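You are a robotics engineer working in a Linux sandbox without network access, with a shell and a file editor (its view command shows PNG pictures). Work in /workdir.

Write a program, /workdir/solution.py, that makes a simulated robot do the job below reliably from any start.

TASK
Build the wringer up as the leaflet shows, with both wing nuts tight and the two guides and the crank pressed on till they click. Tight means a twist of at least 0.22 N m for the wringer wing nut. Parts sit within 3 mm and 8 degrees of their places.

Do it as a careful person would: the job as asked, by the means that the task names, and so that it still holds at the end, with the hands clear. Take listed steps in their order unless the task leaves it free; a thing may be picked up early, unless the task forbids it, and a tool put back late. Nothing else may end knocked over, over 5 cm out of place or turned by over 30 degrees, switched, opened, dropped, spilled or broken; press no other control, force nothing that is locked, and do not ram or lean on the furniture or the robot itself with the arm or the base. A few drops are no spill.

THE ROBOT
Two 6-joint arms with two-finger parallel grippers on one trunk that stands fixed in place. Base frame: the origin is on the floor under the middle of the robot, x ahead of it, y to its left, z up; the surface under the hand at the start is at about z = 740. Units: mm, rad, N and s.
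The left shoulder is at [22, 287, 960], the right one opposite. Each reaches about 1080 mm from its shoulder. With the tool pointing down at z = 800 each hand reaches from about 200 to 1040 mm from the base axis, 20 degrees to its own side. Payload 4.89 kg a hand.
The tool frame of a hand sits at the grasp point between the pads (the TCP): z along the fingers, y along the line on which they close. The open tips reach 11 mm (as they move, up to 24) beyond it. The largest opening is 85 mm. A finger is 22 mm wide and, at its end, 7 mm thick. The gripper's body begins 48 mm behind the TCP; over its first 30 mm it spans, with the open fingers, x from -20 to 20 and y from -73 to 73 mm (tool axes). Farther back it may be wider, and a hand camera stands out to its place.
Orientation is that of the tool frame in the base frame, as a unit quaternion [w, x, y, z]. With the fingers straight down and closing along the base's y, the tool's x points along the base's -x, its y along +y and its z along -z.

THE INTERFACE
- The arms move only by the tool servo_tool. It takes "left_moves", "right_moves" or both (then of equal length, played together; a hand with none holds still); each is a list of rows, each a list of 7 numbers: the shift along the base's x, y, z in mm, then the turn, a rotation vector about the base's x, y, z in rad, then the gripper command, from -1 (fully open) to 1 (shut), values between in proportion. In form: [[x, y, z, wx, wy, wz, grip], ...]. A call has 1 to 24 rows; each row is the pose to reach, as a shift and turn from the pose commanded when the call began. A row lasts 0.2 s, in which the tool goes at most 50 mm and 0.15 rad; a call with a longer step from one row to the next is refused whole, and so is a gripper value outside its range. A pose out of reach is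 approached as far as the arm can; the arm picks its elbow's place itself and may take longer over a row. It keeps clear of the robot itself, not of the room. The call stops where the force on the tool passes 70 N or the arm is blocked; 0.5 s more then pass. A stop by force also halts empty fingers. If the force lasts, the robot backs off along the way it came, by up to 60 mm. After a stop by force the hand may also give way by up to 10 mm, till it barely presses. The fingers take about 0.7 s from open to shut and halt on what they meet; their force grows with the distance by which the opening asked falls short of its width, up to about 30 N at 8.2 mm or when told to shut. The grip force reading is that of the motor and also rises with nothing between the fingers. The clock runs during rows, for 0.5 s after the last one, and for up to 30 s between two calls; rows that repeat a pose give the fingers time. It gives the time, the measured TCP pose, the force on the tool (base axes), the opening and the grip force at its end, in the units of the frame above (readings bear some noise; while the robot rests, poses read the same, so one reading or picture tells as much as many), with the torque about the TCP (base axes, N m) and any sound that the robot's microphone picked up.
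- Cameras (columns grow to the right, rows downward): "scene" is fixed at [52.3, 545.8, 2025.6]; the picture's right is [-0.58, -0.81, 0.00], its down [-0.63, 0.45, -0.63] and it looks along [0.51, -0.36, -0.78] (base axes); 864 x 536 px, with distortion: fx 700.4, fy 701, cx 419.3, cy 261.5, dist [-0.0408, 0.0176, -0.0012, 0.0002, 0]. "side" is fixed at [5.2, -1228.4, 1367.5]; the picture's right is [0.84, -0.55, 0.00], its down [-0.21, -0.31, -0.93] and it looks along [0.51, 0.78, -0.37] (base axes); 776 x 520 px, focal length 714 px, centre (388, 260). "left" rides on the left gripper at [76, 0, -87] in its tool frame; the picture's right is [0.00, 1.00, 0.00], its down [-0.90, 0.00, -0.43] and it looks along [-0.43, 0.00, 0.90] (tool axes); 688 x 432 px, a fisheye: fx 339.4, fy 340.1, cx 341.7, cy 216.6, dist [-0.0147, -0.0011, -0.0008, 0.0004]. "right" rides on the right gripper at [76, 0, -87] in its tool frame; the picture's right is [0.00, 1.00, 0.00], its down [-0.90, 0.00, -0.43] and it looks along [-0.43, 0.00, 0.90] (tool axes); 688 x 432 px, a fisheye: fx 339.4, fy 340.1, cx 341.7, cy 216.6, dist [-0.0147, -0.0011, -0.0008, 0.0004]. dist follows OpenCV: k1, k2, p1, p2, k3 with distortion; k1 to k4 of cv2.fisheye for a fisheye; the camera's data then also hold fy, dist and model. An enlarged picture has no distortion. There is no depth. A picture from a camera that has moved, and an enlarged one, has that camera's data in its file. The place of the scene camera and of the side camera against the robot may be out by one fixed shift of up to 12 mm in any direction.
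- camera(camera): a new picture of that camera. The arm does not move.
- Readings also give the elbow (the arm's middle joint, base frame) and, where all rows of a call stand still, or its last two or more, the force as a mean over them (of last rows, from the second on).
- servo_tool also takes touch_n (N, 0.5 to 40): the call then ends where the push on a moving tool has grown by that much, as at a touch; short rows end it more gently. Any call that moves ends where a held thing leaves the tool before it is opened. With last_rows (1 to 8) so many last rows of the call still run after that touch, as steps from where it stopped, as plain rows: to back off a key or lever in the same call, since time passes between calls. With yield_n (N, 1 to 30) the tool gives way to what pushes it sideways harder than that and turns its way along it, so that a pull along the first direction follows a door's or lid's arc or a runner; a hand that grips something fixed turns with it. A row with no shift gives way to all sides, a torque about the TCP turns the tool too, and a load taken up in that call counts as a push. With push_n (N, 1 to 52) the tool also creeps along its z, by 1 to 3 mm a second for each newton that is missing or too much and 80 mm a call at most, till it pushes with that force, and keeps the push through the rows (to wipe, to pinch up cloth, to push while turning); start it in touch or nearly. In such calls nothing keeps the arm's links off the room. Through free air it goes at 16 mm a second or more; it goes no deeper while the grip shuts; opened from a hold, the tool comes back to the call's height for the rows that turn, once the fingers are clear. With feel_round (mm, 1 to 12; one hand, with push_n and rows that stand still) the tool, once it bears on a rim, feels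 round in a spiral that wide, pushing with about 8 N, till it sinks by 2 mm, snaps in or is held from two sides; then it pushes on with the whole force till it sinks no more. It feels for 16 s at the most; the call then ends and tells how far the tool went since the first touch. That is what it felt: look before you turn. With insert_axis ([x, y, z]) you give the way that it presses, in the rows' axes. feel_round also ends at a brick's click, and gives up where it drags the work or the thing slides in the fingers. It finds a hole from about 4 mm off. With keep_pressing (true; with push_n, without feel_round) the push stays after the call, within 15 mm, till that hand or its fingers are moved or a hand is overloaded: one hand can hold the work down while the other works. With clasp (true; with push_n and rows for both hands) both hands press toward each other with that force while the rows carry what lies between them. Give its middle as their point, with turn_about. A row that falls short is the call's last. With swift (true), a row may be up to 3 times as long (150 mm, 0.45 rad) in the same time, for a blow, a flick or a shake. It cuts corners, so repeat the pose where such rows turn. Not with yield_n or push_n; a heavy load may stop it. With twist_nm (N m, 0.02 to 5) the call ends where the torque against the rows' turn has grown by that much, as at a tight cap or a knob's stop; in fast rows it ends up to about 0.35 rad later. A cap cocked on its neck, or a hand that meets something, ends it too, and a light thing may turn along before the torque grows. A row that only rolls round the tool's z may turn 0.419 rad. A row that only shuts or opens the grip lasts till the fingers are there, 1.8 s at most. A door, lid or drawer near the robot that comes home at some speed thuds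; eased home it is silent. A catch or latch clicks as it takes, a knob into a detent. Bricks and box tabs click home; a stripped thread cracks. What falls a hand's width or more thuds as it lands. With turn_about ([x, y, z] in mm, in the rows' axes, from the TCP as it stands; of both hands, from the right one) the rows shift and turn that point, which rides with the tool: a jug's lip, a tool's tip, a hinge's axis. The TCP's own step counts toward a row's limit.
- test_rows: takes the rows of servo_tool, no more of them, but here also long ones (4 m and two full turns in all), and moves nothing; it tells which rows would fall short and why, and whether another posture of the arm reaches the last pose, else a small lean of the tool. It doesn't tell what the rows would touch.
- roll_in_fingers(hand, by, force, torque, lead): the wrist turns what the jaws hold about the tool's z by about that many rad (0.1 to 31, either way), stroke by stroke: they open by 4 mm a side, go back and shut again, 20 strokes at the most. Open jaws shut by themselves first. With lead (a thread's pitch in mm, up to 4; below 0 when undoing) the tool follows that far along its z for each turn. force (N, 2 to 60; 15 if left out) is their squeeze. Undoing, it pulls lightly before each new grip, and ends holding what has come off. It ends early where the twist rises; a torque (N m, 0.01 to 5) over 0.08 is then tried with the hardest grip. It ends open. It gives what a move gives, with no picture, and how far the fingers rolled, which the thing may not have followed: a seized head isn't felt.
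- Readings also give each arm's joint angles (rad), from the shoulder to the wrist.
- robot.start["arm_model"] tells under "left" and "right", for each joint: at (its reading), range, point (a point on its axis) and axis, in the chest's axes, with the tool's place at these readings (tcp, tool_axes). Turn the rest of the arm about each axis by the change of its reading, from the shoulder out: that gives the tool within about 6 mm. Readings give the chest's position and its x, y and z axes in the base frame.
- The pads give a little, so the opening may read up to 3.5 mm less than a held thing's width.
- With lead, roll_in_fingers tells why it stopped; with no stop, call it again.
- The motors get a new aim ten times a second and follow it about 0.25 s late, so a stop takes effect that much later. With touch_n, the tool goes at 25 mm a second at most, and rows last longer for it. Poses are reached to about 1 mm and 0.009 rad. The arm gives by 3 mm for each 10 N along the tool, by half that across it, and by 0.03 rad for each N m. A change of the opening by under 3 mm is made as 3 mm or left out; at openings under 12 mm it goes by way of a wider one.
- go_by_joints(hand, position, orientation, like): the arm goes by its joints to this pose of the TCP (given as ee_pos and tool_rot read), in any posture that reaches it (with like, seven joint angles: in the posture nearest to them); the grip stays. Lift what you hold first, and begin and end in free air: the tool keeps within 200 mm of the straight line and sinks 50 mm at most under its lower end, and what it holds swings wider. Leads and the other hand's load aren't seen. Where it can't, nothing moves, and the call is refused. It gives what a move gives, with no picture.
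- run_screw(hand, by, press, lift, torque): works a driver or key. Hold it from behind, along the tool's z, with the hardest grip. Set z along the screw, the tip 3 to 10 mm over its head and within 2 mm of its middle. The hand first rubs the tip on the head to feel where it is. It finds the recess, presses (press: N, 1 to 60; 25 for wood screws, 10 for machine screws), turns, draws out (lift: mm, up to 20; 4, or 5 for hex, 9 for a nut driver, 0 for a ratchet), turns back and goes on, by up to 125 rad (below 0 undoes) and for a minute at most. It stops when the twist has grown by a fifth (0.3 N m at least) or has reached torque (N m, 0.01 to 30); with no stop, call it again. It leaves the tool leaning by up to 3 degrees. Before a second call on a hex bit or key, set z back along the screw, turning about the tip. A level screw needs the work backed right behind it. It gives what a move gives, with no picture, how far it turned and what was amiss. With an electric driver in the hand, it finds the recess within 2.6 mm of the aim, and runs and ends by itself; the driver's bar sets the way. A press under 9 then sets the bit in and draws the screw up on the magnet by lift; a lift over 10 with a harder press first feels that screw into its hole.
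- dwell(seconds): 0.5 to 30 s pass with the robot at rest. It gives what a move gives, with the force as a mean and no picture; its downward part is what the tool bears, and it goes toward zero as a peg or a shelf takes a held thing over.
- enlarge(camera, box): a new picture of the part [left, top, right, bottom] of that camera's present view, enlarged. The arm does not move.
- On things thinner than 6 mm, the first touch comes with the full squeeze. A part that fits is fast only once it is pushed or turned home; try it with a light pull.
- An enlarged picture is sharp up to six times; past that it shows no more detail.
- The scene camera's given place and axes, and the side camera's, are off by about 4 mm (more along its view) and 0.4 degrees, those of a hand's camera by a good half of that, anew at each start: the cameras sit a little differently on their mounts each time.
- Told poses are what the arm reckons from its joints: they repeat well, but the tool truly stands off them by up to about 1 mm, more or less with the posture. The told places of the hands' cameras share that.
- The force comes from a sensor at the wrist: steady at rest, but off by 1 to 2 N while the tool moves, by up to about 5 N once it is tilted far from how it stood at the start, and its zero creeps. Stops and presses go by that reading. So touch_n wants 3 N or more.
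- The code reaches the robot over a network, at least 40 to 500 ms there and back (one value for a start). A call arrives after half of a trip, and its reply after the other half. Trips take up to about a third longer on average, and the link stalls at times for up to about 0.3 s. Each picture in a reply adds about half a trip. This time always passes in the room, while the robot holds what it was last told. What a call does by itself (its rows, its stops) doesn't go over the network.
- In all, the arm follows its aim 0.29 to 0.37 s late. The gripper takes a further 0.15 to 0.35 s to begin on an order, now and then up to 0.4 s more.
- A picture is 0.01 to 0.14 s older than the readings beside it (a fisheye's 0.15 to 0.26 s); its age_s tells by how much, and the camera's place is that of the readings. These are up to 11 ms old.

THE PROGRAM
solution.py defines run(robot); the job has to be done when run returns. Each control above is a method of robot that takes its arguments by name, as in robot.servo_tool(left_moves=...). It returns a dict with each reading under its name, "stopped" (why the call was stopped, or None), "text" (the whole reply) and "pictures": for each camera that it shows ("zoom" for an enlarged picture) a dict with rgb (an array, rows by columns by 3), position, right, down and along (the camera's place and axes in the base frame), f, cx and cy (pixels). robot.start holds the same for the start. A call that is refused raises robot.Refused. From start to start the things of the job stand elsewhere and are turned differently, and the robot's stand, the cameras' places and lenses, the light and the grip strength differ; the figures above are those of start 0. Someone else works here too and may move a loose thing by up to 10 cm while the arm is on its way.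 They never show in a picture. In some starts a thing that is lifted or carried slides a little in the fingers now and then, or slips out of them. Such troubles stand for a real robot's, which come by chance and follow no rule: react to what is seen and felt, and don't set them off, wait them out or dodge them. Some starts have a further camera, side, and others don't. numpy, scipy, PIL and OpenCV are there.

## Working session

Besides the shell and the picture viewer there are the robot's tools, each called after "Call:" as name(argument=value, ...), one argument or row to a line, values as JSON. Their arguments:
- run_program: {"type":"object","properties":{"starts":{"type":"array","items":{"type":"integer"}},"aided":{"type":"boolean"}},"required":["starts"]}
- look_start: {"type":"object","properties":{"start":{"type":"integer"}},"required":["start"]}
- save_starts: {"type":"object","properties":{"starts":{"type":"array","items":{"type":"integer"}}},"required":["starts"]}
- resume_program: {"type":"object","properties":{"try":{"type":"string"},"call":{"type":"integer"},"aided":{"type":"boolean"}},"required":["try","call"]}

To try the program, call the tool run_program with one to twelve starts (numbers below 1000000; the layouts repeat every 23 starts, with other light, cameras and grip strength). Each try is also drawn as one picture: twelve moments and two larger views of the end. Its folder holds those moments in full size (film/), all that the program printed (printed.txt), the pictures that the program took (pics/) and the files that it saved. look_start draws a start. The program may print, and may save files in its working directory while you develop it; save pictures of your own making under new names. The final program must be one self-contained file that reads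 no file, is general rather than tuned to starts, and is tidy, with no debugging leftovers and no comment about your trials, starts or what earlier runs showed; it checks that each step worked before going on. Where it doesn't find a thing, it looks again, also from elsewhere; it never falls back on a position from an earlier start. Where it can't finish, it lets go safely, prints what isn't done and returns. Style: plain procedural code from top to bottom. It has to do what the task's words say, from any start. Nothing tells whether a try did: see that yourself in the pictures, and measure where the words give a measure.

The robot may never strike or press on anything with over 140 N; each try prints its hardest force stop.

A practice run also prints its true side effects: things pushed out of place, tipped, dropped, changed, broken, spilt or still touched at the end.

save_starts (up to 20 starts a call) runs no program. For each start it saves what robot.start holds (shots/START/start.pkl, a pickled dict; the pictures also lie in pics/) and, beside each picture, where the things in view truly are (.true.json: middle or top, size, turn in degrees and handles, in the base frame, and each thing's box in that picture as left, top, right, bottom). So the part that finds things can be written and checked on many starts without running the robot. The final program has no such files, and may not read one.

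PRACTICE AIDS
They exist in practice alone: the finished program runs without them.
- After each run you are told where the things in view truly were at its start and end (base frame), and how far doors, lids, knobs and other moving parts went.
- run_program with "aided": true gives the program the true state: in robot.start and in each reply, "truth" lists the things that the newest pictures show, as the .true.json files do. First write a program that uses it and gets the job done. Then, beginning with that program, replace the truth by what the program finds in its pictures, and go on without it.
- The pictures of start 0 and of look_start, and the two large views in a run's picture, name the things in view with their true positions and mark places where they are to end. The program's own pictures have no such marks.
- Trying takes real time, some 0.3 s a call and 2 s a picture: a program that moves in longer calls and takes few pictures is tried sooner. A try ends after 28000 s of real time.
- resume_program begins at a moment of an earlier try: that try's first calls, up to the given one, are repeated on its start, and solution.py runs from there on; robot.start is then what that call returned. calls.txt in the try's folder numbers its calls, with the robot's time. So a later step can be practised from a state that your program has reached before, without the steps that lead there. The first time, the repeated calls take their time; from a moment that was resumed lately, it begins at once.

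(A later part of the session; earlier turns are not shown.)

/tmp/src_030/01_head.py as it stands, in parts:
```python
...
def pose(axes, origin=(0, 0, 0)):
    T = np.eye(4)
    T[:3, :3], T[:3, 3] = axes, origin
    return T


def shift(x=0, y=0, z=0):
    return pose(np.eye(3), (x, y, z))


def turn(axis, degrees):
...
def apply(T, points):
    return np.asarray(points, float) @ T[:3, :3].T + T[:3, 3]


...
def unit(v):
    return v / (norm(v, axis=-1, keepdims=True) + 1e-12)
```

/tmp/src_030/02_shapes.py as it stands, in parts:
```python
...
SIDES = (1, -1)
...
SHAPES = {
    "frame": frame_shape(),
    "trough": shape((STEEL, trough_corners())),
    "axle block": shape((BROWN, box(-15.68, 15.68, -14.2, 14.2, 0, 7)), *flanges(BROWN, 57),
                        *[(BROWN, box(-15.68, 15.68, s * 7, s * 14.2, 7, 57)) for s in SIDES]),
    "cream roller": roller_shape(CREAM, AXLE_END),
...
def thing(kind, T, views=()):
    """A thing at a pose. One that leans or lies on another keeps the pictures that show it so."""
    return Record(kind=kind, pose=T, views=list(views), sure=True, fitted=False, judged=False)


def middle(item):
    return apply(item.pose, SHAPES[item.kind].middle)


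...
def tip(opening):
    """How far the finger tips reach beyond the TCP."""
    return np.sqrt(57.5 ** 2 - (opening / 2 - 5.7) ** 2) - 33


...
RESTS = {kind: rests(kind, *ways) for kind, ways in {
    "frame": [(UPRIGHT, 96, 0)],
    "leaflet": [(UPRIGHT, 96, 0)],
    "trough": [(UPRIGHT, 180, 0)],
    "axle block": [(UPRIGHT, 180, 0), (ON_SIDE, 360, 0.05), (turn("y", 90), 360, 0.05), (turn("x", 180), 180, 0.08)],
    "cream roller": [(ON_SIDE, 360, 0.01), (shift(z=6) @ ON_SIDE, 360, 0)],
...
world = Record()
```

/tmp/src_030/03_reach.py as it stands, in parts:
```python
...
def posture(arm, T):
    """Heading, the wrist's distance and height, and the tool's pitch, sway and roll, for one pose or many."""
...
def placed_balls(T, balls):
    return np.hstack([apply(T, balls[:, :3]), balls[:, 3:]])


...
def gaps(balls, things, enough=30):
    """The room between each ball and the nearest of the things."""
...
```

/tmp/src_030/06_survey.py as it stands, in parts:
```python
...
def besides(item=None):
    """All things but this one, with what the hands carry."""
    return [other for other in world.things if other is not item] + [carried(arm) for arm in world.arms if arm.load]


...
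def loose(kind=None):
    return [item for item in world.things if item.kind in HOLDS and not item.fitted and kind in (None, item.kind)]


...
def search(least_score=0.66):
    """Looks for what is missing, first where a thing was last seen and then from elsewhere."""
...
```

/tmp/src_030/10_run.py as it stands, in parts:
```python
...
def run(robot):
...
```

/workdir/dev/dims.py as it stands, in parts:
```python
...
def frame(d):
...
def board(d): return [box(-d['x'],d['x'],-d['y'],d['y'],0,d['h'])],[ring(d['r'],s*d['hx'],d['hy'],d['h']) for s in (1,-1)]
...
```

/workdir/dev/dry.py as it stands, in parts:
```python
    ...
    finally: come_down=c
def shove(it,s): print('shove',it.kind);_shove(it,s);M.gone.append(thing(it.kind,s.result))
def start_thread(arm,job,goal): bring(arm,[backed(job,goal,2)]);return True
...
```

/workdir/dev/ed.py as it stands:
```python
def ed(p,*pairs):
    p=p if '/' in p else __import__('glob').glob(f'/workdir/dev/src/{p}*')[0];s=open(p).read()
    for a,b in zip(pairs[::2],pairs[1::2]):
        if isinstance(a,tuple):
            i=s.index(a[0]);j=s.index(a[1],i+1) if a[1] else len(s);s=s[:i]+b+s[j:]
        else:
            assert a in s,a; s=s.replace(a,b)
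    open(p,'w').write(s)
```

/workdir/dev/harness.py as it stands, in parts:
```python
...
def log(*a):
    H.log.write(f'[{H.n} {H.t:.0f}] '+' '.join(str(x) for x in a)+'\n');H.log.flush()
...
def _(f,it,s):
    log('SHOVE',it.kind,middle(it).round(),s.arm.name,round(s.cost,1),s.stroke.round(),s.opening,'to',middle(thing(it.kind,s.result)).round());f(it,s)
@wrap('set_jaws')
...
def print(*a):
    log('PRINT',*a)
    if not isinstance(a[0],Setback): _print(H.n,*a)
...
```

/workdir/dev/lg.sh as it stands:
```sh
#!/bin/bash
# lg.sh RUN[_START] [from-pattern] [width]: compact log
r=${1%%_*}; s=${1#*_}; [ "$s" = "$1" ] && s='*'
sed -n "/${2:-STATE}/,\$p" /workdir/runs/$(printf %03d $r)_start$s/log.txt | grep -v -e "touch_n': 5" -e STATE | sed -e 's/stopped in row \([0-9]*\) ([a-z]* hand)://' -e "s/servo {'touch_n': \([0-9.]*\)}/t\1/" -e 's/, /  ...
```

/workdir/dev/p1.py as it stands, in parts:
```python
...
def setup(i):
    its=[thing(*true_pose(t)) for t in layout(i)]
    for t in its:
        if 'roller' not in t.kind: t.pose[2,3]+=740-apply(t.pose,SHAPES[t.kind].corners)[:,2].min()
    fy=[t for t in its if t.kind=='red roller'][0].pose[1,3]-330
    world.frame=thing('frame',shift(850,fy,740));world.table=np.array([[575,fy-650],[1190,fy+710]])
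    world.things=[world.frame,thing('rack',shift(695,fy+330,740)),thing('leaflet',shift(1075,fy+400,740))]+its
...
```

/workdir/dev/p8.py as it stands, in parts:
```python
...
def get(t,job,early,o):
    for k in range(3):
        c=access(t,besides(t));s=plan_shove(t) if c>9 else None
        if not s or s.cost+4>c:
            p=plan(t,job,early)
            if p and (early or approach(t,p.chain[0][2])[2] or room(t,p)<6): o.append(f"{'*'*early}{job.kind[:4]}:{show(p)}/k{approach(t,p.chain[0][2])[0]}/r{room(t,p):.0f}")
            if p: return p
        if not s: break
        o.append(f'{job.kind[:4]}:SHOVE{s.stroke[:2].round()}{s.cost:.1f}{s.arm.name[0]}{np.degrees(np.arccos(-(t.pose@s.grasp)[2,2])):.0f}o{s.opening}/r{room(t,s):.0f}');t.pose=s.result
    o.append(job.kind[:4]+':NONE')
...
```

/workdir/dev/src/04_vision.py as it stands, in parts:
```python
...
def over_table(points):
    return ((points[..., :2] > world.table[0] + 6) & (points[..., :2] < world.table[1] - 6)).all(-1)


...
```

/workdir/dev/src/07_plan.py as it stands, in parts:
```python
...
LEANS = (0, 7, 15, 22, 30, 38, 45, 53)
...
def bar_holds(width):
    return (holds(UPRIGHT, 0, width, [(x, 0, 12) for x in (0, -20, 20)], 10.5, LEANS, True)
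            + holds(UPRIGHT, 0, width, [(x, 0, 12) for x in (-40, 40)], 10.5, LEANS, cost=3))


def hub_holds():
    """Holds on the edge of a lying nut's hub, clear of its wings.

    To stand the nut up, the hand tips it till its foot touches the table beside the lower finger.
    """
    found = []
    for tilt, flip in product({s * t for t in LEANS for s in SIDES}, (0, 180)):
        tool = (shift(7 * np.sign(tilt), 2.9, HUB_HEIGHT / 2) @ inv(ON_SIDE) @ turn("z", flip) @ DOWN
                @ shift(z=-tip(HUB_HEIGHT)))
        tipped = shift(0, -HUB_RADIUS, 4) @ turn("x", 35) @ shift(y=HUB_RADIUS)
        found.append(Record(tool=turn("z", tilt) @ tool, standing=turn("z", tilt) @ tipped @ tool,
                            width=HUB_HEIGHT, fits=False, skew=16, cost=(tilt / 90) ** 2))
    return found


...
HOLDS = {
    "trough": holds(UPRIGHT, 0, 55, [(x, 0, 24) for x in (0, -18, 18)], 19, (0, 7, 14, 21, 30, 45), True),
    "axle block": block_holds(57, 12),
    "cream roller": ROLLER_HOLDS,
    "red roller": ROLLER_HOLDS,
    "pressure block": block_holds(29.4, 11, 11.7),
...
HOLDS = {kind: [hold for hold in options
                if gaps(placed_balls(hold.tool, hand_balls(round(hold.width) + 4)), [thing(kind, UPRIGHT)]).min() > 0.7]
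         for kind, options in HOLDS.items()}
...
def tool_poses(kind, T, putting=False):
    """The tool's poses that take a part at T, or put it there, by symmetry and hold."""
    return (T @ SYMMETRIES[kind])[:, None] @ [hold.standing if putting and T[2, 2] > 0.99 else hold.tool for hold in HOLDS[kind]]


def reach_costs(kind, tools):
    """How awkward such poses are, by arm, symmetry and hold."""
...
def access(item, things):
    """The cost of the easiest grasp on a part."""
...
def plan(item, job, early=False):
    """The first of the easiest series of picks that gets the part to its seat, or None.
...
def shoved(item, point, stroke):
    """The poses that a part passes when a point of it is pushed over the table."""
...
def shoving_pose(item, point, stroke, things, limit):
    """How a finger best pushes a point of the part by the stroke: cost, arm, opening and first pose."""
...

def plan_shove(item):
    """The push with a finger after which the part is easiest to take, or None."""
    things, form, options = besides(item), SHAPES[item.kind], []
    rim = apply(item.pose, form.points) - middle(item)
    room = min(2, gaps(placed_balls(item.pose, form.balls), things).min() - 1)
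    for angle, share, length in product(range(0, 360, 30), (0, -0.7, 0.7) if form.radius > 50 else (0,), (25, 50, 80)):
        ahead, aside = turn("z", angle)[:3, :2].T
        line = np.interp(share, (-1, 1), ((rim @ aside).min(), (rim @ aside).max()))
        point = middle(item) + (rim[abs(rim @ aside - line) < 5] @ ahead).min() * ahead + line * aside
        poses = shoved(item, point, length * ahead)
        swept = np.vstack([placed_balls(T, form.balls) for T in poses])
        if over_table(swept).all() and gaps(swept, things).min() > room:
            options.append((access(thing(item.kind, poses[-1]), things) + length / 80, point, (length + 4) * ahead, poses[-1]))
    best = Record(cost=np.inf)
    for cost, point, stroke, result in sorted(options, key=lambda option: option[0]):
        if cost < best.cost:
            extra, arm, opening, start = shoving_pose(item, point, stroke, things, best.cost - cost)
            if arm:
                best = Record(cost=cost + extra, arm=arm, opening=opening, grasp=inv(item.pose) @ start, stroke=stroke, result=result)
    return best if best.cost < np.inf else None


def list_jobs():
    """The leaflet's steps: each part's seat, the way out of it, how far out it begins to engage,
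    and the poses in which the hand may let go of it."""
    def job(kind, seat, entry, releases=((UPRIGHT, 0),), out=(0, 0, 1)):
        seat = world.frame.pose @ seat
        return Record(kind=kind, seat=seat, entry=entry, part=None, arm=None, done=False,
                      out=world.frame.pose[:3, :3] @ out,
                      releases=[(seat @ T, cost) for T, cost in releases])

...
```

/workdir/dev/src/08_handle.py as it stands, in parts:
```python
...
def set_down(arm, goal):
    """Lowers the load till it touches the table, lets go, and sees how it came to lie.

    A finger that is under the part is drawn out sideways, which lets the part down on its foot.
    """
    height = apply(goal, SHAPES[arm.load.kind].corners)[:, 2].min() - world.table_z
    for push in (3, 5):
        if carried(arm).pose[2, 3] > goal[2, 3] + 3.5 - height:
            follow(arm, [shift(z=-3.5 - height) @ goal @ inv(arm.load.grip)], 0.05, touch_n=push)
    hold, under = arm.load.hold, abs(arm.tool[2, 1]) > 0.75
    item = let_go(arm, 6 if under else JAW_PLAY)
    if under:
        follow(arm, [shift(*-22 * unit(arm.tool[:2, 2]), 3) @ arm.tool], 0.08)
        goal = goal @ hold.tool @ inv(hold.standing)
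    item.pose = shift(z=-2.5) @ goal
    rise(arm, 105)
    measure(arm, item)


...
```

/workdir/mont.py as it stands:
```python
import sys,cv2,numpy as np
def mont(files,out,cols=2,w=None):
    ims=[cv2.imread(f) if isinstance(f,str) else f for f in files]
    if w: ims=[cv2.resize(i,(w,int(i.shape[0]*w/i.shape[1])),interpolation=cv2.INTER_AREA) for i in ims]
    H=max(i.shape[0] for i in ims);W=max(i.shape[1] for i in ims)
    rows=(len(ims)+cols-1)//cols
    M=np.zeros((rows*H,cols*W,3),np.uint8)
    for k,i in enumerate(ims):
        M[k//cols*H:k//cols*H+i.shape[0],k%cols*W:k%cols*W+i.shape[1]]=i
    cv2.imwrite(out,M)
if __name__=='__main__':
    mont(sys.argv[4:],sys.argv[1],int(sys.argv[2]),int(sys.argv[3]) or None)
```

Call:
run_program(
  starts=[92,95,107,108],
  aided=true,
)

```text
start 92: the program ran to its end; ended at 1402 s after 734 calls; force stops 68, the hardest at 386 N; side effects: none; picture: runs/032_start92/film.png
truly, at the start (base frame, mm): drip trough middle [661.0, -141.0, 752.0], turned -128.0 degrees; forked axle block middle [623.0, -443.0, 768.0], turned -36.0 degrees; forked axle block middle [736.0, -375.0, 768.0], turned -90.0 degrees; cream driven roller middle [658.0, 216.0, 766.0], turned 180.0 degrees; red top roller middle [732.0, 230.0, 766.0], turned 0.0 degrees; pale pressure block middle [650.0, -588.0, 760.0], turned 0.0 degrees; pale pressure block middle [640.0, -296.0, 760.0], turned 146.0 degrees; steel coil spring middle [838.0, -505.0, 756.0], turned -66.0 degrees; steel coil spring middle [736.0, -609.0, 756.0], turned 119.0 degrees; green top yoke middle [855.0, 189.0, 746.0], turned -100.0 degrees; beech feed board middle [973.0, 87.0, 746.0], turned -90.0 degrees; wringer wing nut middle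 [721.0, -486.0, 748.0], turned -129.0 degrees; wringer wing nut middle [704.0, -268.0, 748.0], turned 29.0 degrees; black cloth guide middle [1088.0, -178.0, 751.0], turned 150.0 degrees; black cloth guide middle [871.0, -576.0, 751.0], turned 166.0 degrees; wringer crank middle [836.0, -311.0, 753.0], turned 17.0 degrees
truly, at the end (base frame, mm): drip trough middle [661.0, -141.0, 752.0], turned -128.0 degrees; forked axle block middle [623.0, -443.0, 768.0], turned -36.0 degrees; forked axle block middle [736.0, -375.0, 768.0], turned -90.0 degrees; cream driven roller middle [658.0, 216.0, 766.0], turned 180.0 degrees; red top roller middle [732.0, 230.0, 766.0], turned 0.0 degrees; pale pressure block middle [650.0, -588.0, 760.0], turned 0.0 degrees; pale pressure block middle [640.0, -296.0, 760.0], turned 146.0 degrees; steel coil spring middle [838.0, -505.0, 756.0], turned -66.0 degrees; steel coil spring middle [736.0, -609.0, 756.0], turned 119.0 degrees; green top yoke middle [855.0, 189.0, 746.0], turned -100.0 degrees; beech feed board middle [973.0, 87.0, 746.0], turned -90.0 degrees; wringer wing nut middle [721.0, -486.0, 748.0], turned -129.0 degrees; wringer wing nut middle [706.0, -225.0, 749.0], turned 89.0 degrees; black cloth guide middle [1088.0, -178.0, 751.0], turned 150.0 degrees; black cloth guide middle [871.0, -576.0, 751.0], turned 166.0 degrees; wringer crank middle [836.0, -311.0, 753.0], turned 17.0 degrees
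734 [('dev_run', 1979), ('after', 2077), ('refind', 2005), ('travel', 807), ('set_jaws', 778), ('play', 747), ('f', 1873)] TimeoutError()
734 real 1004 cpu 81

start 95: the program ran to its end; ended at 1126 s after 521 calls; force stops 0; side effects: none; picture: runs/032_start95/film.png
truly, at the start (base frame, mm): drip trough middle [690.0, -140.0, 752.0], turned -69.0 degrees; forked axle block middle [825.0, -326.0, 768.0], turned 150.0 degrees; forked axle block middle [906.0, -673.0, 768.0], turned 38.0 degrees; cream driven roller middle [658.0, 166.0, 766.0], turned 180.0 degrees; red top roller middle [732.0, 180.0, 766.0], turned 0.0 degrees; pale pressure block middle [983.0, -239.0, 760.0], turned -117.0 degrees; pale pressure block middle [681.0, -664.0, 760.0], turned 101.0 degrees; steel coil spring middle [638.0, -390.0, 756.0], turned -144.0 degrees; steel coil spring middle [794.0, -470.0, 756.0], turned -71.0 degrees; green top yoke middle [812.0, 185.0, 746.0], turned -87.0 degrees; beech feed board middle [933.0, 216.0, 746.0], turned -105.0 degrees; wringer wing nut middle [957.0, -129.0, 748.0], turned -111.0 degrees; wringer wing nut middle [689.0, -499.0, 748.0], turned 105.0 degrees; black cloth guide middle [843.0, -583.0, 751.0], turned 95.0 degrees; black cloth guide middle [632.0, -599.0, 751.0], turned 41.0 degrees; wringer crank middle [984.0, -455.0, 753.0], turned 1.0 degrees
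truly, at the end (base frame, mm): drip trough middle [690.0, -140.0, 752.0], turned -69.0 degrees; forked axle block middle [825.0, -326.0, 768.0], turned 150.0 degrees; forked axle block middle [906.0, -673.0, 768.0], turned 38.0 degrees; cream driven roller middle [658.0, 166.0, 766.0], turned 180.0 degrees; red top roller middle [732.0, 180.0, 766.0], turned 0.0 degrees; pale pressure block middle [983.0, -239.0, 760.0], turned -117.0 degrees; pale pressure block middle [681.0, -664.0, 760.0], turned 101.0 degrees; steel coil spring middle [638.0, -390.0, 756.0], turned -144.0 degrees; steel coil spring middle [794.0, -470.0, 756.0], turned -71.0 degrees; green top yoke middle [812.0, 185.0, 746.0], turned -87.0 degrees; beech feed board middle [933.0, 216.0, 746.0], turned -105.0 degrees; wringer wing nut middle [957.0, -129.0, 748.0], turned -111.0 degrees; wringer wing nut middle [696.0, -333.0, 747.0], turned 75.0 degrees; black cloth guide middle [843.0, -583.0, 751.0], turned 95.0 degrees; black cloth guide middle [632.0, -599.0, 751.0], turned 41.0 degrees; wringer crank middle [984.0, -455.0, 753.0], turned 1.0 degrees
521 [('dev_run', 1979), ('after', 2077), ('refind', 2005), ('travel', 807), ('set_jaws', 778), ('play', 747), ('f', 1873)] TimeoutError()
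521 real 951 cpu 48

start 107: the program ran to its end; ended at 1063 s after 544 calls; force stops 0; side effects: wringer nut0 is still touched; picture: runs/032_start107/film.png
truly, at the start (base frame, mm): drip trough middle [675.0, -103.0, 752.0], turned 57.0 degrees; forked axle block middle [1025.0, -282.0, 768.0], turned 110.0 degrees; forked axle block middle [828.0, -660.0, 768.0], turned 131.0 degrees; cream driven roller middle [658.0, 166.0, 766.0], turned 180.0 degrees; red top roller middle [732.0, 180.0, 766.0], turned 0.0 degrees; pale pressure block middle [722.0, -626.0, 760.0], turned 177.0 degrees; pale pressure block middle [830.0, -346.0, 760.0], turned -179.0 degrees; steel coil spring middle [633.0, -456.0, 756.0], turned -81.0 degrees; steel coil spring middle [1005.0, -518.0, 756.0], turned 139.0 degrees; green top yoke middle [845.0, 144.0, 746.0], turned -90.0 degrees; beech feed board middle [976.0, 7.0, 746.0], turned 101.0 degrees; wringer wing nut middle [762.0, -304.0, 748.0], turned 24.0 degrees; wringer wing nut middle [927.0, -269.0, 748.0], turned -48.0 degrees; black cloth guide middle [776.0, -365.0, 751.0], turned -78.0 degrees; black cloth guide middle [919.0, -381.0, 751.0], turned 75.0 degrees; wringer crank middle [845.0, -489.0, 753.0], turned -11.0 degrees
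truly, at the end (base frame, mm): drip trough middle [675.0, -103.0, 752.0], turned 57.0 degrees; forked axle block middle [1025.0, -282.0, 768.0], turned 110.0 degrees; forked axle block middle [828.0, -660.0, 768.0], turned 131.0 degrees; cream driven roller middle [658.0, 166.0, 766.0], turned 180.0 degrees; red top roller middle [732.0, 180.0, 766.0], turned 0.0 degrees; pale pressure block middle [722.0, -626.0, 760.0], turned 177.0 degrees; pale pressure block middle [830.0, -346.0, 760.0], turned -179.0 degrees; steel coil spring middle [633.0, -456.0, 756.0], turned -81.0 degrees; steel coil spring middle [1005.0, -518.0, 756.0], turned 139.0 degrees; green top yoke middle [845.0, 144.0, 746.0], turned -90.0 degrees; beech feed board middle [976.0, 7.0, 746.0], turned 101.0 degrees; wringer wing nut middle [651.0, -306.0, 773.0], turned 30.0 degrees; wringer wing nut middle [927.0, -269.0, 748.0], turned -48.0 degrees; black cloth guide middle [776.0, -365.0, 751.0], turned -78.0 degrees; black cloth guide middle [919.0, -381.0, 751.0], turned 75.0 degrees; wringer crank middle [845.0, -489.0, 753.0], turned -11.0 degrees
544 [('dev_run', 1979), ('after', 2064), ('lay', 2028), ('follow', 770), ('play', 747), ('f', 1873)] TimeoutError()
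544 real 943 cpu 47

start 108: the program ran to its end; ended at 1149 s after 478 calls; force stops 0; side effects: wringer nut0 is still touched; picture: runs/032_start108/film.png
truly, at the start (base frame, mm): drip trough middle [687.0, -96.0, 752.0], turned 122.0 degrees; forked axle block middle [862.0, -529.0, 768.0], turned -1.0 degrees; forked axle block middle [778.0, -358.0, 768.0], turned -159.0 degrees; cream driven roller middle [658.0, 166.0, 766.0], turned 180.0 degrees; red top roller middle [732.0, 180.0, 766.0], turned 0.0 degrees; pale pressure block middle [710.0, -426.0, 760.0], turned 95.0 degrees; pale pressure block middle [732.0, -562.0, 760.0], turned 121.0 degrees; steel coil spring middle [822.0, -635.0, 756.0], turned 155.0 degrees; steel coil spring middle [1053.0, -274.0, 756.0], turned -93.0 degrees; green top yoke middle [842.0, 170.0, 746.0], turned -104.0 degrees; beech feed board middle [973.0, -108.0, 746.0], turned 77.0 degrees; wringer wing nut middle [661.0, -230.0, 748.0], turned -75.0 degrees; wringer wing nut middle [926.0, -257.0, 748.0], turned 105.0 degrees; black cloth guide middle [944.0, -549.0, 751.0], turned -67.0 degrees; black cloth guide middle [983.0, -366.0, 751.0], turned -29.0 degrees; wringer crank middle [879.0, -424.0, 753.0], turned 1.0 degrees
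truly, at the end (base frame, mm): drip trough middle [687.0, -96.0, 752.0], turned 122.0 degrees; forked axle block middle [862.0, -529.0, 768.0], turned -1.0 degrees; forked axle block middle [778.0, -358.0, 768.0], turned -159.0 degrees; cream driven roller middle [658.0, 166.0, 766.0], turned 180.0 degrees; red top roller middle [732.0, 180.0, 766.0], turned 0.0 degrees; pale pressure block middle [710.0, -426.0, 760.0], turned 95.0 degrees; pale pressure block middle [732.0, -562.0, 760.0], turned 121.0 degrees; steel coil spring middle [822.0, -635.0, 756.0], turned 155.0 degrees; steel coil spring middle [1053.0, -274.0, 756.0], turned -93.0 degrees; green top yoke middle [842.0, 170.0, 746.0], turned -104.0 degrees; beech feed board middle [973.0, -108.0, 746.0], turned 77.0 degrees; wringer wing nut middle [652.0, -279.0, 752.0], turned -88.0 degrees; wringer wing nut middle [926.0, -257.0, 748.0], turned 105.0 degrees; black cloth guide middle [944.0, -549.0, 751.0], turned -67.0 degrees; black cloth guide middle [983.0, -366.0, 751.0], turned -29.0 degrees; wringer crank middle [879.0, -424.0, 753.0], turned 1.0 degrees
478 [('dev_run', 1979), ('after', 2072), ('set_down', 2045), ('snap', 843), ('f', 1873)] TimeoutError()
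478 real 950 cpu 42
```

```bash
cd /workdir; dev/lg.sh 32_92 '=====' 420 > /tmp/l.txt; n=$(grep -n -m1 -e 'backed off' -e 'passed' -e 'blocked' -e 'exceed' /tmp/l.txt | cut -d: -f1); echo $n; sed -n "$((n-16)),$((n+8))p" /tmp/l.txt; echo; for s in 92 95 107 108; do grep RESULT runs/032_start$s/log.txt | cut -d' ' -f4- | cut -c1-60| grep -v -e 'stopped in' -e noplan; done | sort
```

```text
12

(-1, 0.08) rolled tipped 15 10.0 -0.3 0.5 1.6
(-1, 0.08) up level 0 10.0 0.2 0.5 0.6
(-1, 0.08) up level 15 10.1 -0.1 0.9 1.9
(-1, 0.08) up level 22 9.9 -0.2 0.5 1.2
(-1, 0.08) up rolled 15 10.0 0.5 0.5 0.8
(-1, 0.08) up rolled 15 9.9 0.0 0.5 1.8
(-1, 0.08) up rolled 22 9.9 -0.1 0.5 1.4
(-1, 0.08) up rolled 7 10.0 0.2 0.5 1.4
(-1, 0.08) up tipped 15 10.1 -0.5 0.6 2.0
(-1, 0.08) up tipped 15 9.9 0.2 0.5 1.5
(-1, 0.08) up tipped 22 9.9 -0.1 0.8 2.1
(-1, 0.08) up tipped 22 9.9 0.2 0.6 1.2
(-1, 0.08) up tipped 30 10.1 -0.9 0.9 1.6
(-1, 0.08) up tipped 30 9.9 0.3 0.5 2.1
(-1, 0.3) rolled tipped 7 10.0 0.3 0.5 2.0
(-1, 0.3) up rolled 22 10.1 0.3 0.5 1.1
(-1, 0.3) up tipped 0 10.0 -0.1 1.0 2.3
(-1, 0.3) up tipped 0 10.0 0.0 0.5 1.4
(-1, 0.3) up tipped 0 10.1 -0.0 0.5 1.3
(-1, 0.3) up tipped 0 10.1 0.0 0.6 1.9
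(-1, 0.3) up tipped 0 9.9 0.2 1.2 1.6
(-1, 0.3) up tipped 15 10.0 -0.2 0.6 2.1
(-1, 0.3) up tipped 15 10.1 -0.1 1.1 1.6
(-1, 0.3) up tipped 7 10.1 0.1 0.5 1.7
(3, 0.08) rolled tipped 7 9.9 -0.2 0.5 1.8
(3, 0.08) rolled tipped 7 9.9 0.5 0.6 1.9
(3, 0.08) up level 0 10.0 0.2 0.7 2.5
(3, 0.08) up level 38 9.9 0.3 0.5 2.1
(3, 0.08) up rolled 15 10.0 0.1 0.5 1.5
(3, 0.08) up rolled 7 10.0 0.3 0.5 1.6
(3, 0.08) up tipped 0 9.9 -0.0 0.5 1.0
(3, 0.08) up tipped 0 9.9 0.6 0.5 0.7
(3, 0.08) up tipped 15 10.1 -0.4 0.4 1.3
(3, 0.08) up tipped 22 9.9 0.6 0.5 1.5
(3, 0.08) up tipped 30 10.1 -1.0 1.1 1.6
(3, 0.08) up tipped 7 10.1 -0.3 0.3 1.3sed: invalid option -- '4'
Usage: sed [OPTION]... {script-only-if-no-other-script} [input-file]...

  -n, --quiet, --silent
                 suppress automatic printing of pattern space
      --debug
                 annotate program execution
  -e script, --expression=script
                 add the script to the commands to be executed
  -f script-file, --file=script-file
                 add the contents of script-file to the commands to be executed
  --follow-symlinks
                 follow symlinks when processing in place
  -i[SUFFIX], --in-place[=SUFFIX]
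                 edit files in place (makes backup if SUFFIX supplied)
  -l N, --line-length=N
                 specify the desired line-wrap length for the 'l' command
  --posix
                 disable all GNU extensions.
  -E, -r, --regexp-extended
                 use extended regular expressions in the script
                 (for portability use POSIX -E).
  -s, --separate
                 consider files as separate rather than as a single,
                 continuous long stream.
      --sandbox
                 operate in sandbox mode (disable e/r/w commands).
  -u, --unbuffered
                 load minimal amounts of data from the input files and flush
                 the output buffers more often
  -z, --null-data
                 separate lines by NUL characters
      --help     display this help and exit
      --version  output version information and exit

If no -e, --expression, -f, or --file option is given, then the first
non-option argument is taken as the sed script to interpret.  All
remaining arguments are names of input files; if no input files are
specified, then the standard input is read.

GNU sed home page: <https://www.gnu.org/software/sed/>.
General help using GNU software: <https://www.gnu.org/gethelp/>.
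```

```bash
cd /workdir; sed -n 1,24p /tmp/l.txt | cut -c1-380; grep -n cal runs/032_start92/log.txt | head -2; grep -n "leaflet" runs/032_start92/log.txt; sed -n 93,104p runs/032_start92/calls.txt | cut -c1-250
```

```text
112 ===== level [705. -269. 748.]
120 measure wing nut 0.96 [1. 0.99] [-1.21 0.12 0. -0. -0. -0.01] true [-0.5 -0.4 -0.2]
122 shut 9.9
123 take 0.95 [0.01 -0.06 -0.35 -0.09 0. -0.25] w 9.9 true [0. 0.2 -0.2]
127 load wing nut 0.71 [0.9 0.98] [0. 0. 0. 0. 0. 0.] w 9.9 F [-0.4 -0.8 -2.2] true [-0.3 0.3 0.8]
128 t3 [685.9 -225.2 763.5] F [0.5 -0.7 -1.5] M [0.15 -0.12 0.1] w 9.9 TOUCH
129 let go wing nut [-142.98 -124.18 4.23] tilt [30.3 12.3]
133 recognise ['wing nut'] 0.91 ('wing nut' ([705. -224. 749.]) ([-0.8 0.6 0.4]) ([-0. -0. 1.])) 
133 measure wing nut 0.83 [1. 0.99] [0.24 0.55 0. 0. 0. -0.62] true [-0.8 0.6 0.4]
133 RESULT (-1 0.08) up level 22 9.9 -0.2 0.5 1.2
133 ===== up [705. -224. 749.]
138 servo {} [708.4 -224.1 816.1] F [-0.5 0.8 4.7] M [-0.12 -0.38 0.07] w 43.2 the force on the tool passed its limit at 201 N (the readings are from after the stop); the commanded pose is now the measured one
139 recognise ['wing nut'] 0.76 ('wing nut' ([704. -226. 749.]) ([-2.2 -0.8 0.4]) ([0. -0. 1.])) 
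139 measure wing nut 0.7 [1. 0.82] [-1.44 -1.32 -0. -0. -0. -0.21] true [-2.2 -0.8 0.4]
141 shut 0.0
148 recognise ['wing nut'] 0.86 ('wing nut' ([705. -225. 749.]) ([-0.7 -0.1 0.4]) ([-0. -0. 1.])) 
148 missing []
148 ===== up [705. -225. 749.]
151 servo {} [712.5 -224.5 831.7] F [0.3 1.4 0.3] M [-0.18 -0.13 0.1] w 43.2 the force on the tool passed its limit at 160 N (the readings are from after the stop); the commanded pose is now the measured one
151 RESULT setback up the force on the tool passed its limit at 160 N (the readings are from after the stop); the commanded pose is now the measured one
156 recognise ['wing nut'] 0.85 ('wing nut' ([705. -225. 749.]) ([-0.7 -0.1 0.4]) ([-0. 0. 1.])) 
156 missing []
156 ===== up [705. -225. 749.]
159 servo {} [712.0 -224.6 836.0] F [-7.8 1.9 5.2] M [-0.16 -1.19 0.29] w 43.2 the force on the tool passed its limit at 195 N (the readings are from after the stop); the commanded pose is now the measured one
13:[26 65] cal [-1.62 -0.7   0.54 -0.11 -0.31 -0.05] [ 849.44 -100.09  739.98] 0.65 [ 575. -775. 1280.  595.]
14:[39 101] cal [-4.05  1.5  -4.58  0.01 -0.15  0.32] [ 850.18 -100.32  740.01] 0.68 [ 575. -775. 1280.  595.]
5:[15 34] recognise ['leaflet'] 0.9 ('leaflet', array([1129.,  303.,  871.]), None, array([ 0., -0.,  1.])) 
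6:[15 34] recognise ['leaflet'] 0 None 
7:[15 34] recognise ['leaflet'] 0.86 ('leaflet', array([1132.,  303.,  871.]), None, array([0., 0., 1.])) 
8:[15 34] recognise ['leaflet'] 0.45 ('leaflet', array([1179.,  299.,  871.]), None, array([ 0., -0.,  1.])) 
9:[15 34] recognise ['leaflet'] 0.72 ('leaflet', array([1131.,  303.,  871.]), None, array([-0.,  0.,  1.])) 
10:[15 34] recognise ['leaflet'] 0 None 
11:[15 34] recognise ['leaflet'] 0 None 
12:[15 34] recognise ['leaflet'] 0 None 
93 177.1 s enlarge
94 177.6 s enlarge
95 178.2 s enlarge
96 178.5 s enlarge
97 178.9 s enlarge
98 184.4 s servo_tool
99 185.8 s servo_tool
100 185.9 s enlarge
101 191.2 s servo_tool
102 191.3 s enlarge
103 196.2 s servo_tool
104 196.3 s enlarge
```

View /workdir/runs/032_start92/film.png

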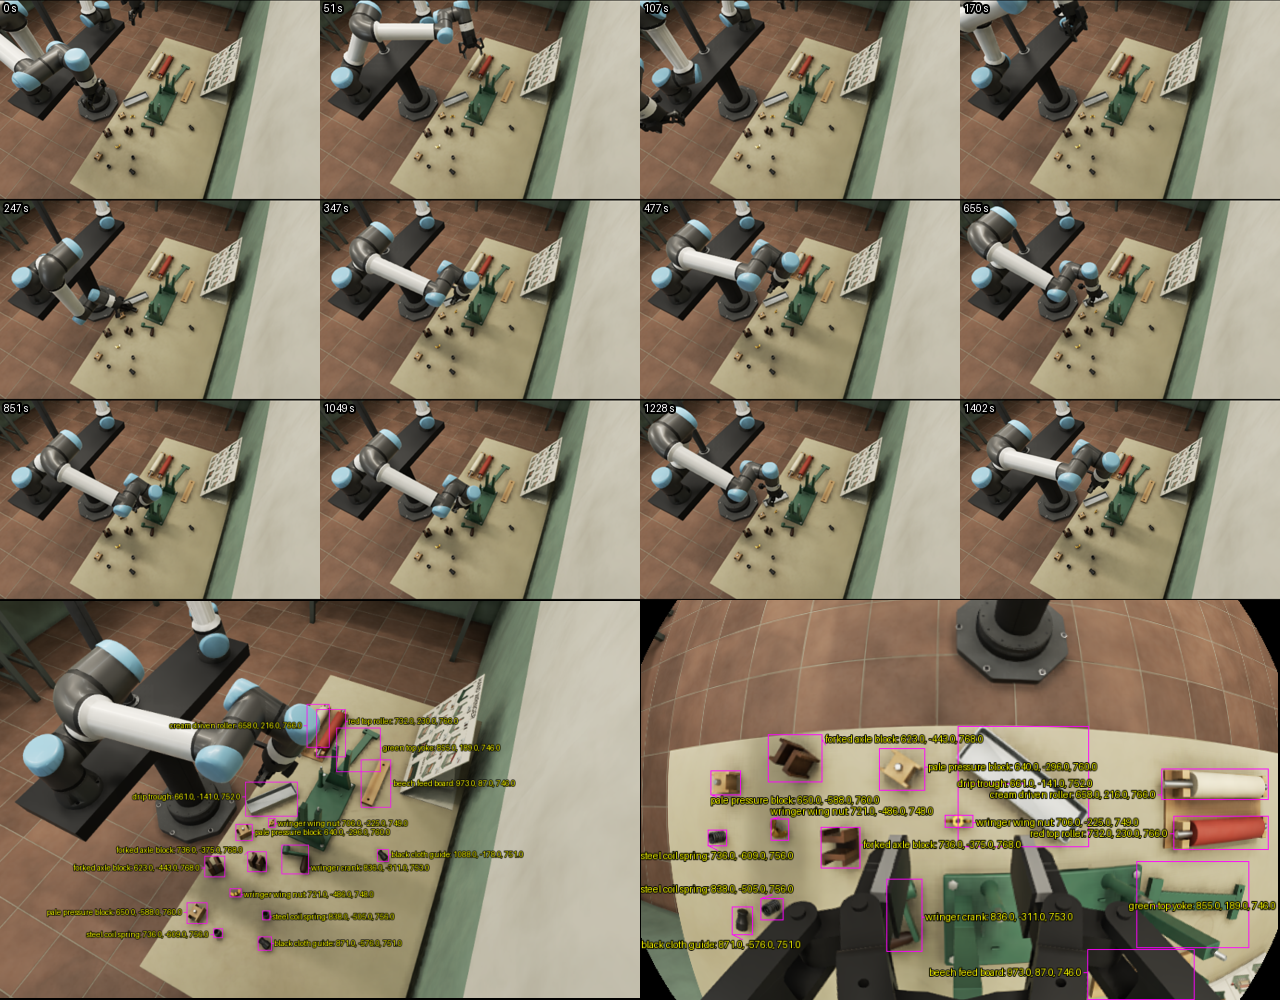

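```bash
cd /workdir; python3 - <<'E'
import re,glob,subprocess
bad=[];good=[]
for s in (95,107,108):
    for l in open(f'runs/032_start{s}/log.txt'):
        if 'let go' in l: n=int(l.split()[0][1:])+1
        if m:=re.search(r'RESULT \(.*\) (\w+) (\w+)',l): (good if m[1]=='up' else bad).extend(glob.glob(f'runs/032_start{s}/v{n:04d}_o.jpg'))
subprocess.run(['python3','mont.py','pics/m1.png','4','380']+bad+good[::8][:4])
E
```

```text
(no output)
```

View /workdir/pics/m1.png

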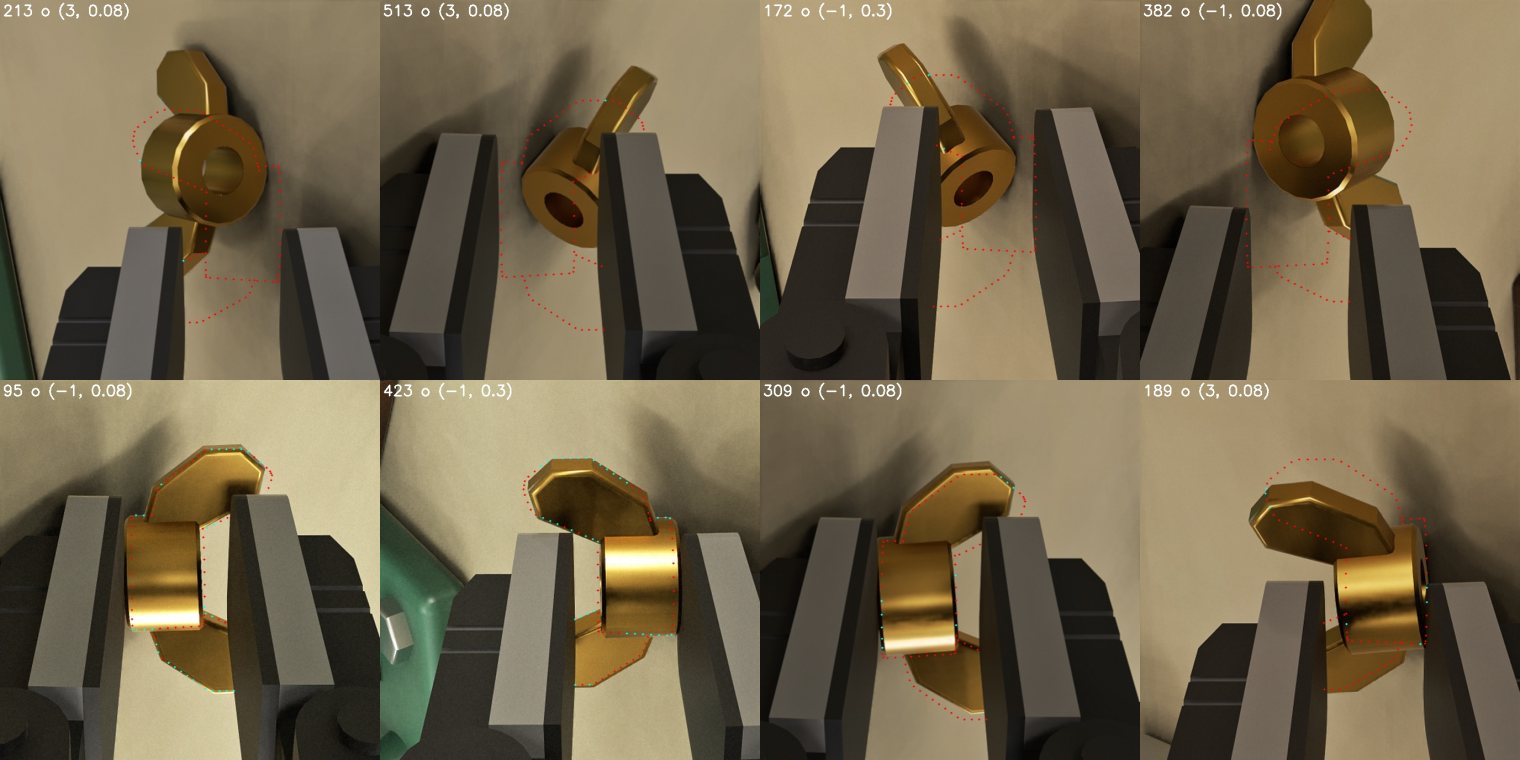

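```bash
cd /workdir/dev
python3 - <<'E'
from ed import ed
ed('07','''    for tilt, flip in product({s * t for t in LEANS for s in SIDES}, (0, 180)):
        tool = (shift(7''','''    for tilt, flip in product([0] + [s * t for t in LEANS[2:] for s in SIDES], (0, 180)):
        tool = (shift(7''','cost=(tilt / 90) ** 2))','cost=bool(tilt) + (tilt / 90) ** 2))',
('def plan_shove','def list_jobs'),'''def strokes(item, lengths):
    """Pushes after which the part can be taken, the best first: cost, point, stroke."""
    things, form, options = besides(item), SHAPES[item.kind], []
    rim = apply(item.pose, form.points) - middle(item)
    room = min(2, gaps(placed_balls(item.pose, form.balls), things).min() - 1)
    for angle, share, length in product(range(0, 360, 30), (0, -0.7, 0.7) if form.radius > 50 else (0,), lengths):
        ahead, aside = turn("z", angle)[:3, :2].T
        line = np.interp(share, (-1, 1), ((rim @ aside).min(), (rim @ aside).max()))
        point = middle(item) + (rim[abs(rim @ aside - line) < 5] @ ahead).min() * ahead + line * aside
        poses = shoved(item, point, length * ahead)
        swept = np.vstack([placed_balls(T, form.balls) for T in poses])
        if over_table(swept).all() and gaps(swept, things).min() > room:
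            options.append((access(thing(item.kind, poses[-1]), things) + length / 80, point, (length + 4) * ahead))
    return sorted((option for option in options if option[0] < np.inf), key=lambda option: option[0])


def plan_shove(item):
    """The push with a finger after which the part is easiest to take, or None."""
    best = Record(cost=np.inf)
    for cost, point, stroke in strokes(item, (25, 50, 80)):
        if cost < best.cost:
            extra, arm, opening, start = shoving_pose(item, point, stroke, besides(item), best.cost - cost)
            if arm:
                best = Record(cost=cost + extra, arm=arm, opening=opening, grasp=inv(item.pose) @ start, stroke=stroke)
    return best if best.cost < np.inf else None


# Poses in which the feed board pushes along x at the origin: with its side, or with its lowered end.
BLADES = ([shift(-21, s * 80) @ turn("z", 90) for s in SIDES]
          + [turn("y", -slope) @ shift(103, 0, 6) @ turn("x", flip) @ shift(z=-6) for slope in (60, 75, 90) for flip in (0, 180)])


def plan_rake(item, board):
    """How the board pushes a part that no finger gets at: the first step with the board, and the stroke."""
    others = [other for other in besides(item) if other is not board]
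    for (_, point, stroke), blade in product(strokes(item, (60, 120, 180, 260)), BLADES):
        start = shift(*point[:2], world.table_z + 3) @ turn("z", np.degrees(np.arctan2(stroke[1], stroke[0]))) @ blade
        while gaps(placed_balls(item.pose, SHAPES[item.kind].balls), [thing(board.kind, start)]).min() < 6:
            start = shift(*-unit(stroke)) @ start
        poses = [shift(*stroke * share) @ start for share in np.linspace(0, 1, 13)]
        if (sum(reach_costs(board.kind, tool_poses(board.kind, T)) for T in poses[::6]).min() < np.inf
                and gaps(np.vstack([placed_balls(T, SHAPES[board.kind].balls) for T in poses]), others).min() > 4):
            job = Record(kind=board.kind, seat=poses[-1], out=-unit(stroke), entry=norm(stroke) - 10, releases=[(poses[-1], 0)])
            if step := plan(board, job):
                return step, stroke
    return None, None


''',
'''for x in (-40, 40)], 10.5, LEANS, cost=3))''','''for x in (-40, 40)], 10.5, LEANS, True, cost=3))''')
ed('08','shift(*-22 * unit(arm.tool[:2, 2]), 3) @ arm.tool], 0.08','shift(*-22 * unit(arm.tool[:2, 2])) @ arm.tool], 0.1')
ed('./harness.py',",'to',middle(thing(it.kind,s.result)).round())",")")
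ed('./p8.py','t.pose=s.result','t.pose=shoved(t,apply(t.pose@s.grasp,(0,-s.opening/2,tip(s.opening))),s.stroke-4*unit(s.stroke))[-1] if SHAPES[t.kind].radius>50 else shift(*s.stroke-4*unit(s.stroke))@t.pose')
ed('./dry.py','s.result','shift(*s.stroke)@it.pose')
E
cat > p12.py <<'E'
from p1 import *
def show(p): return f'{p.cost:.1f}'+''.join(('LR'[c[0]] if k%2==0 else '>')+f'{np.degrees(np.arccos(min(1,-T[2,2]))):.0f}' for k,(c,T) in enumerate(zip(p.chain,p.tools)))
def test(t):
    t0=time.time();a=access(t,besides(t));s=a==np.inf and plan_shove(t);p=None
    if a==np.inf and not s: p,st=plan_rake(t,loose('feed board')[0])
    print(middle(t).round(),'access',round(a,1),'shove',s and s.stroke.round(),'rake',p and (show(p),st.round(),(p.tools[-1]@inv(HOLDS['feed board'][p.chain[-1][3]].tool))[2,:3],posture(world.arms[p.chain[-1][0]],p.tools[-1]).round()),round(time.time()-t0),'s',flush=True)
def init(i): setup(i);world.tried=[];world.jobs=list_jobs();world.table[1,0]=1280;world.things[2].pose=shift(1055,world.frame.pose[1,3]+400,740)
if sys.argv[1]=='8':
    init(8)
    for t in loose('wing nut'): test(t)
else:
    init(4);t=loose('wing nut')[0]
    for x,y in ((1120,-218),(1160,-218),(1190,-218),(1225,-218),(1100,0),(1160,0),(1100,-550)):
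        t.pose=shift(x,y,740)@RESTS['wing nut'][2][0];test(t)
E
timeout 500 python3 p12.py 8 & timeout 500 python3 p12.py 4; wait
```

```text
[1120. -218.  748.] access 5.6 shove False rake None 0 s
[1160. -218.  748.] access inf shove None rake ('12.7L15>15R53>67', array([-64.,   0.,   0.]), array([-0.87, -0.  , -0.5 ]), array([  5., 731., -87.,  67.,  -5.,  -2.])) 1 s
[1190. -218.  748.] access inf shove None rake None 0 s
[1225. -218.  748.] access inf shove None rake None 0 s
[1100.    0.  748.] access inf shove None rake None 1 s
[1160.    0.  748.] access inf shove None rake None 0 s
[1100. -550.  748.] access 1.1 shove False rake None 0 s
[1020.  295.  748.] access inf shove None rake ('2.5L53>52', array([-55.,  32.,   0.]), array([ 0.97,  0.  , -0.26]), array([ 12., 637., -30.,  44., -32., -29.])) 6 s
[1016.  -15.  748.] access inf shove [-27.  47.   0.] rake None 2 s
```

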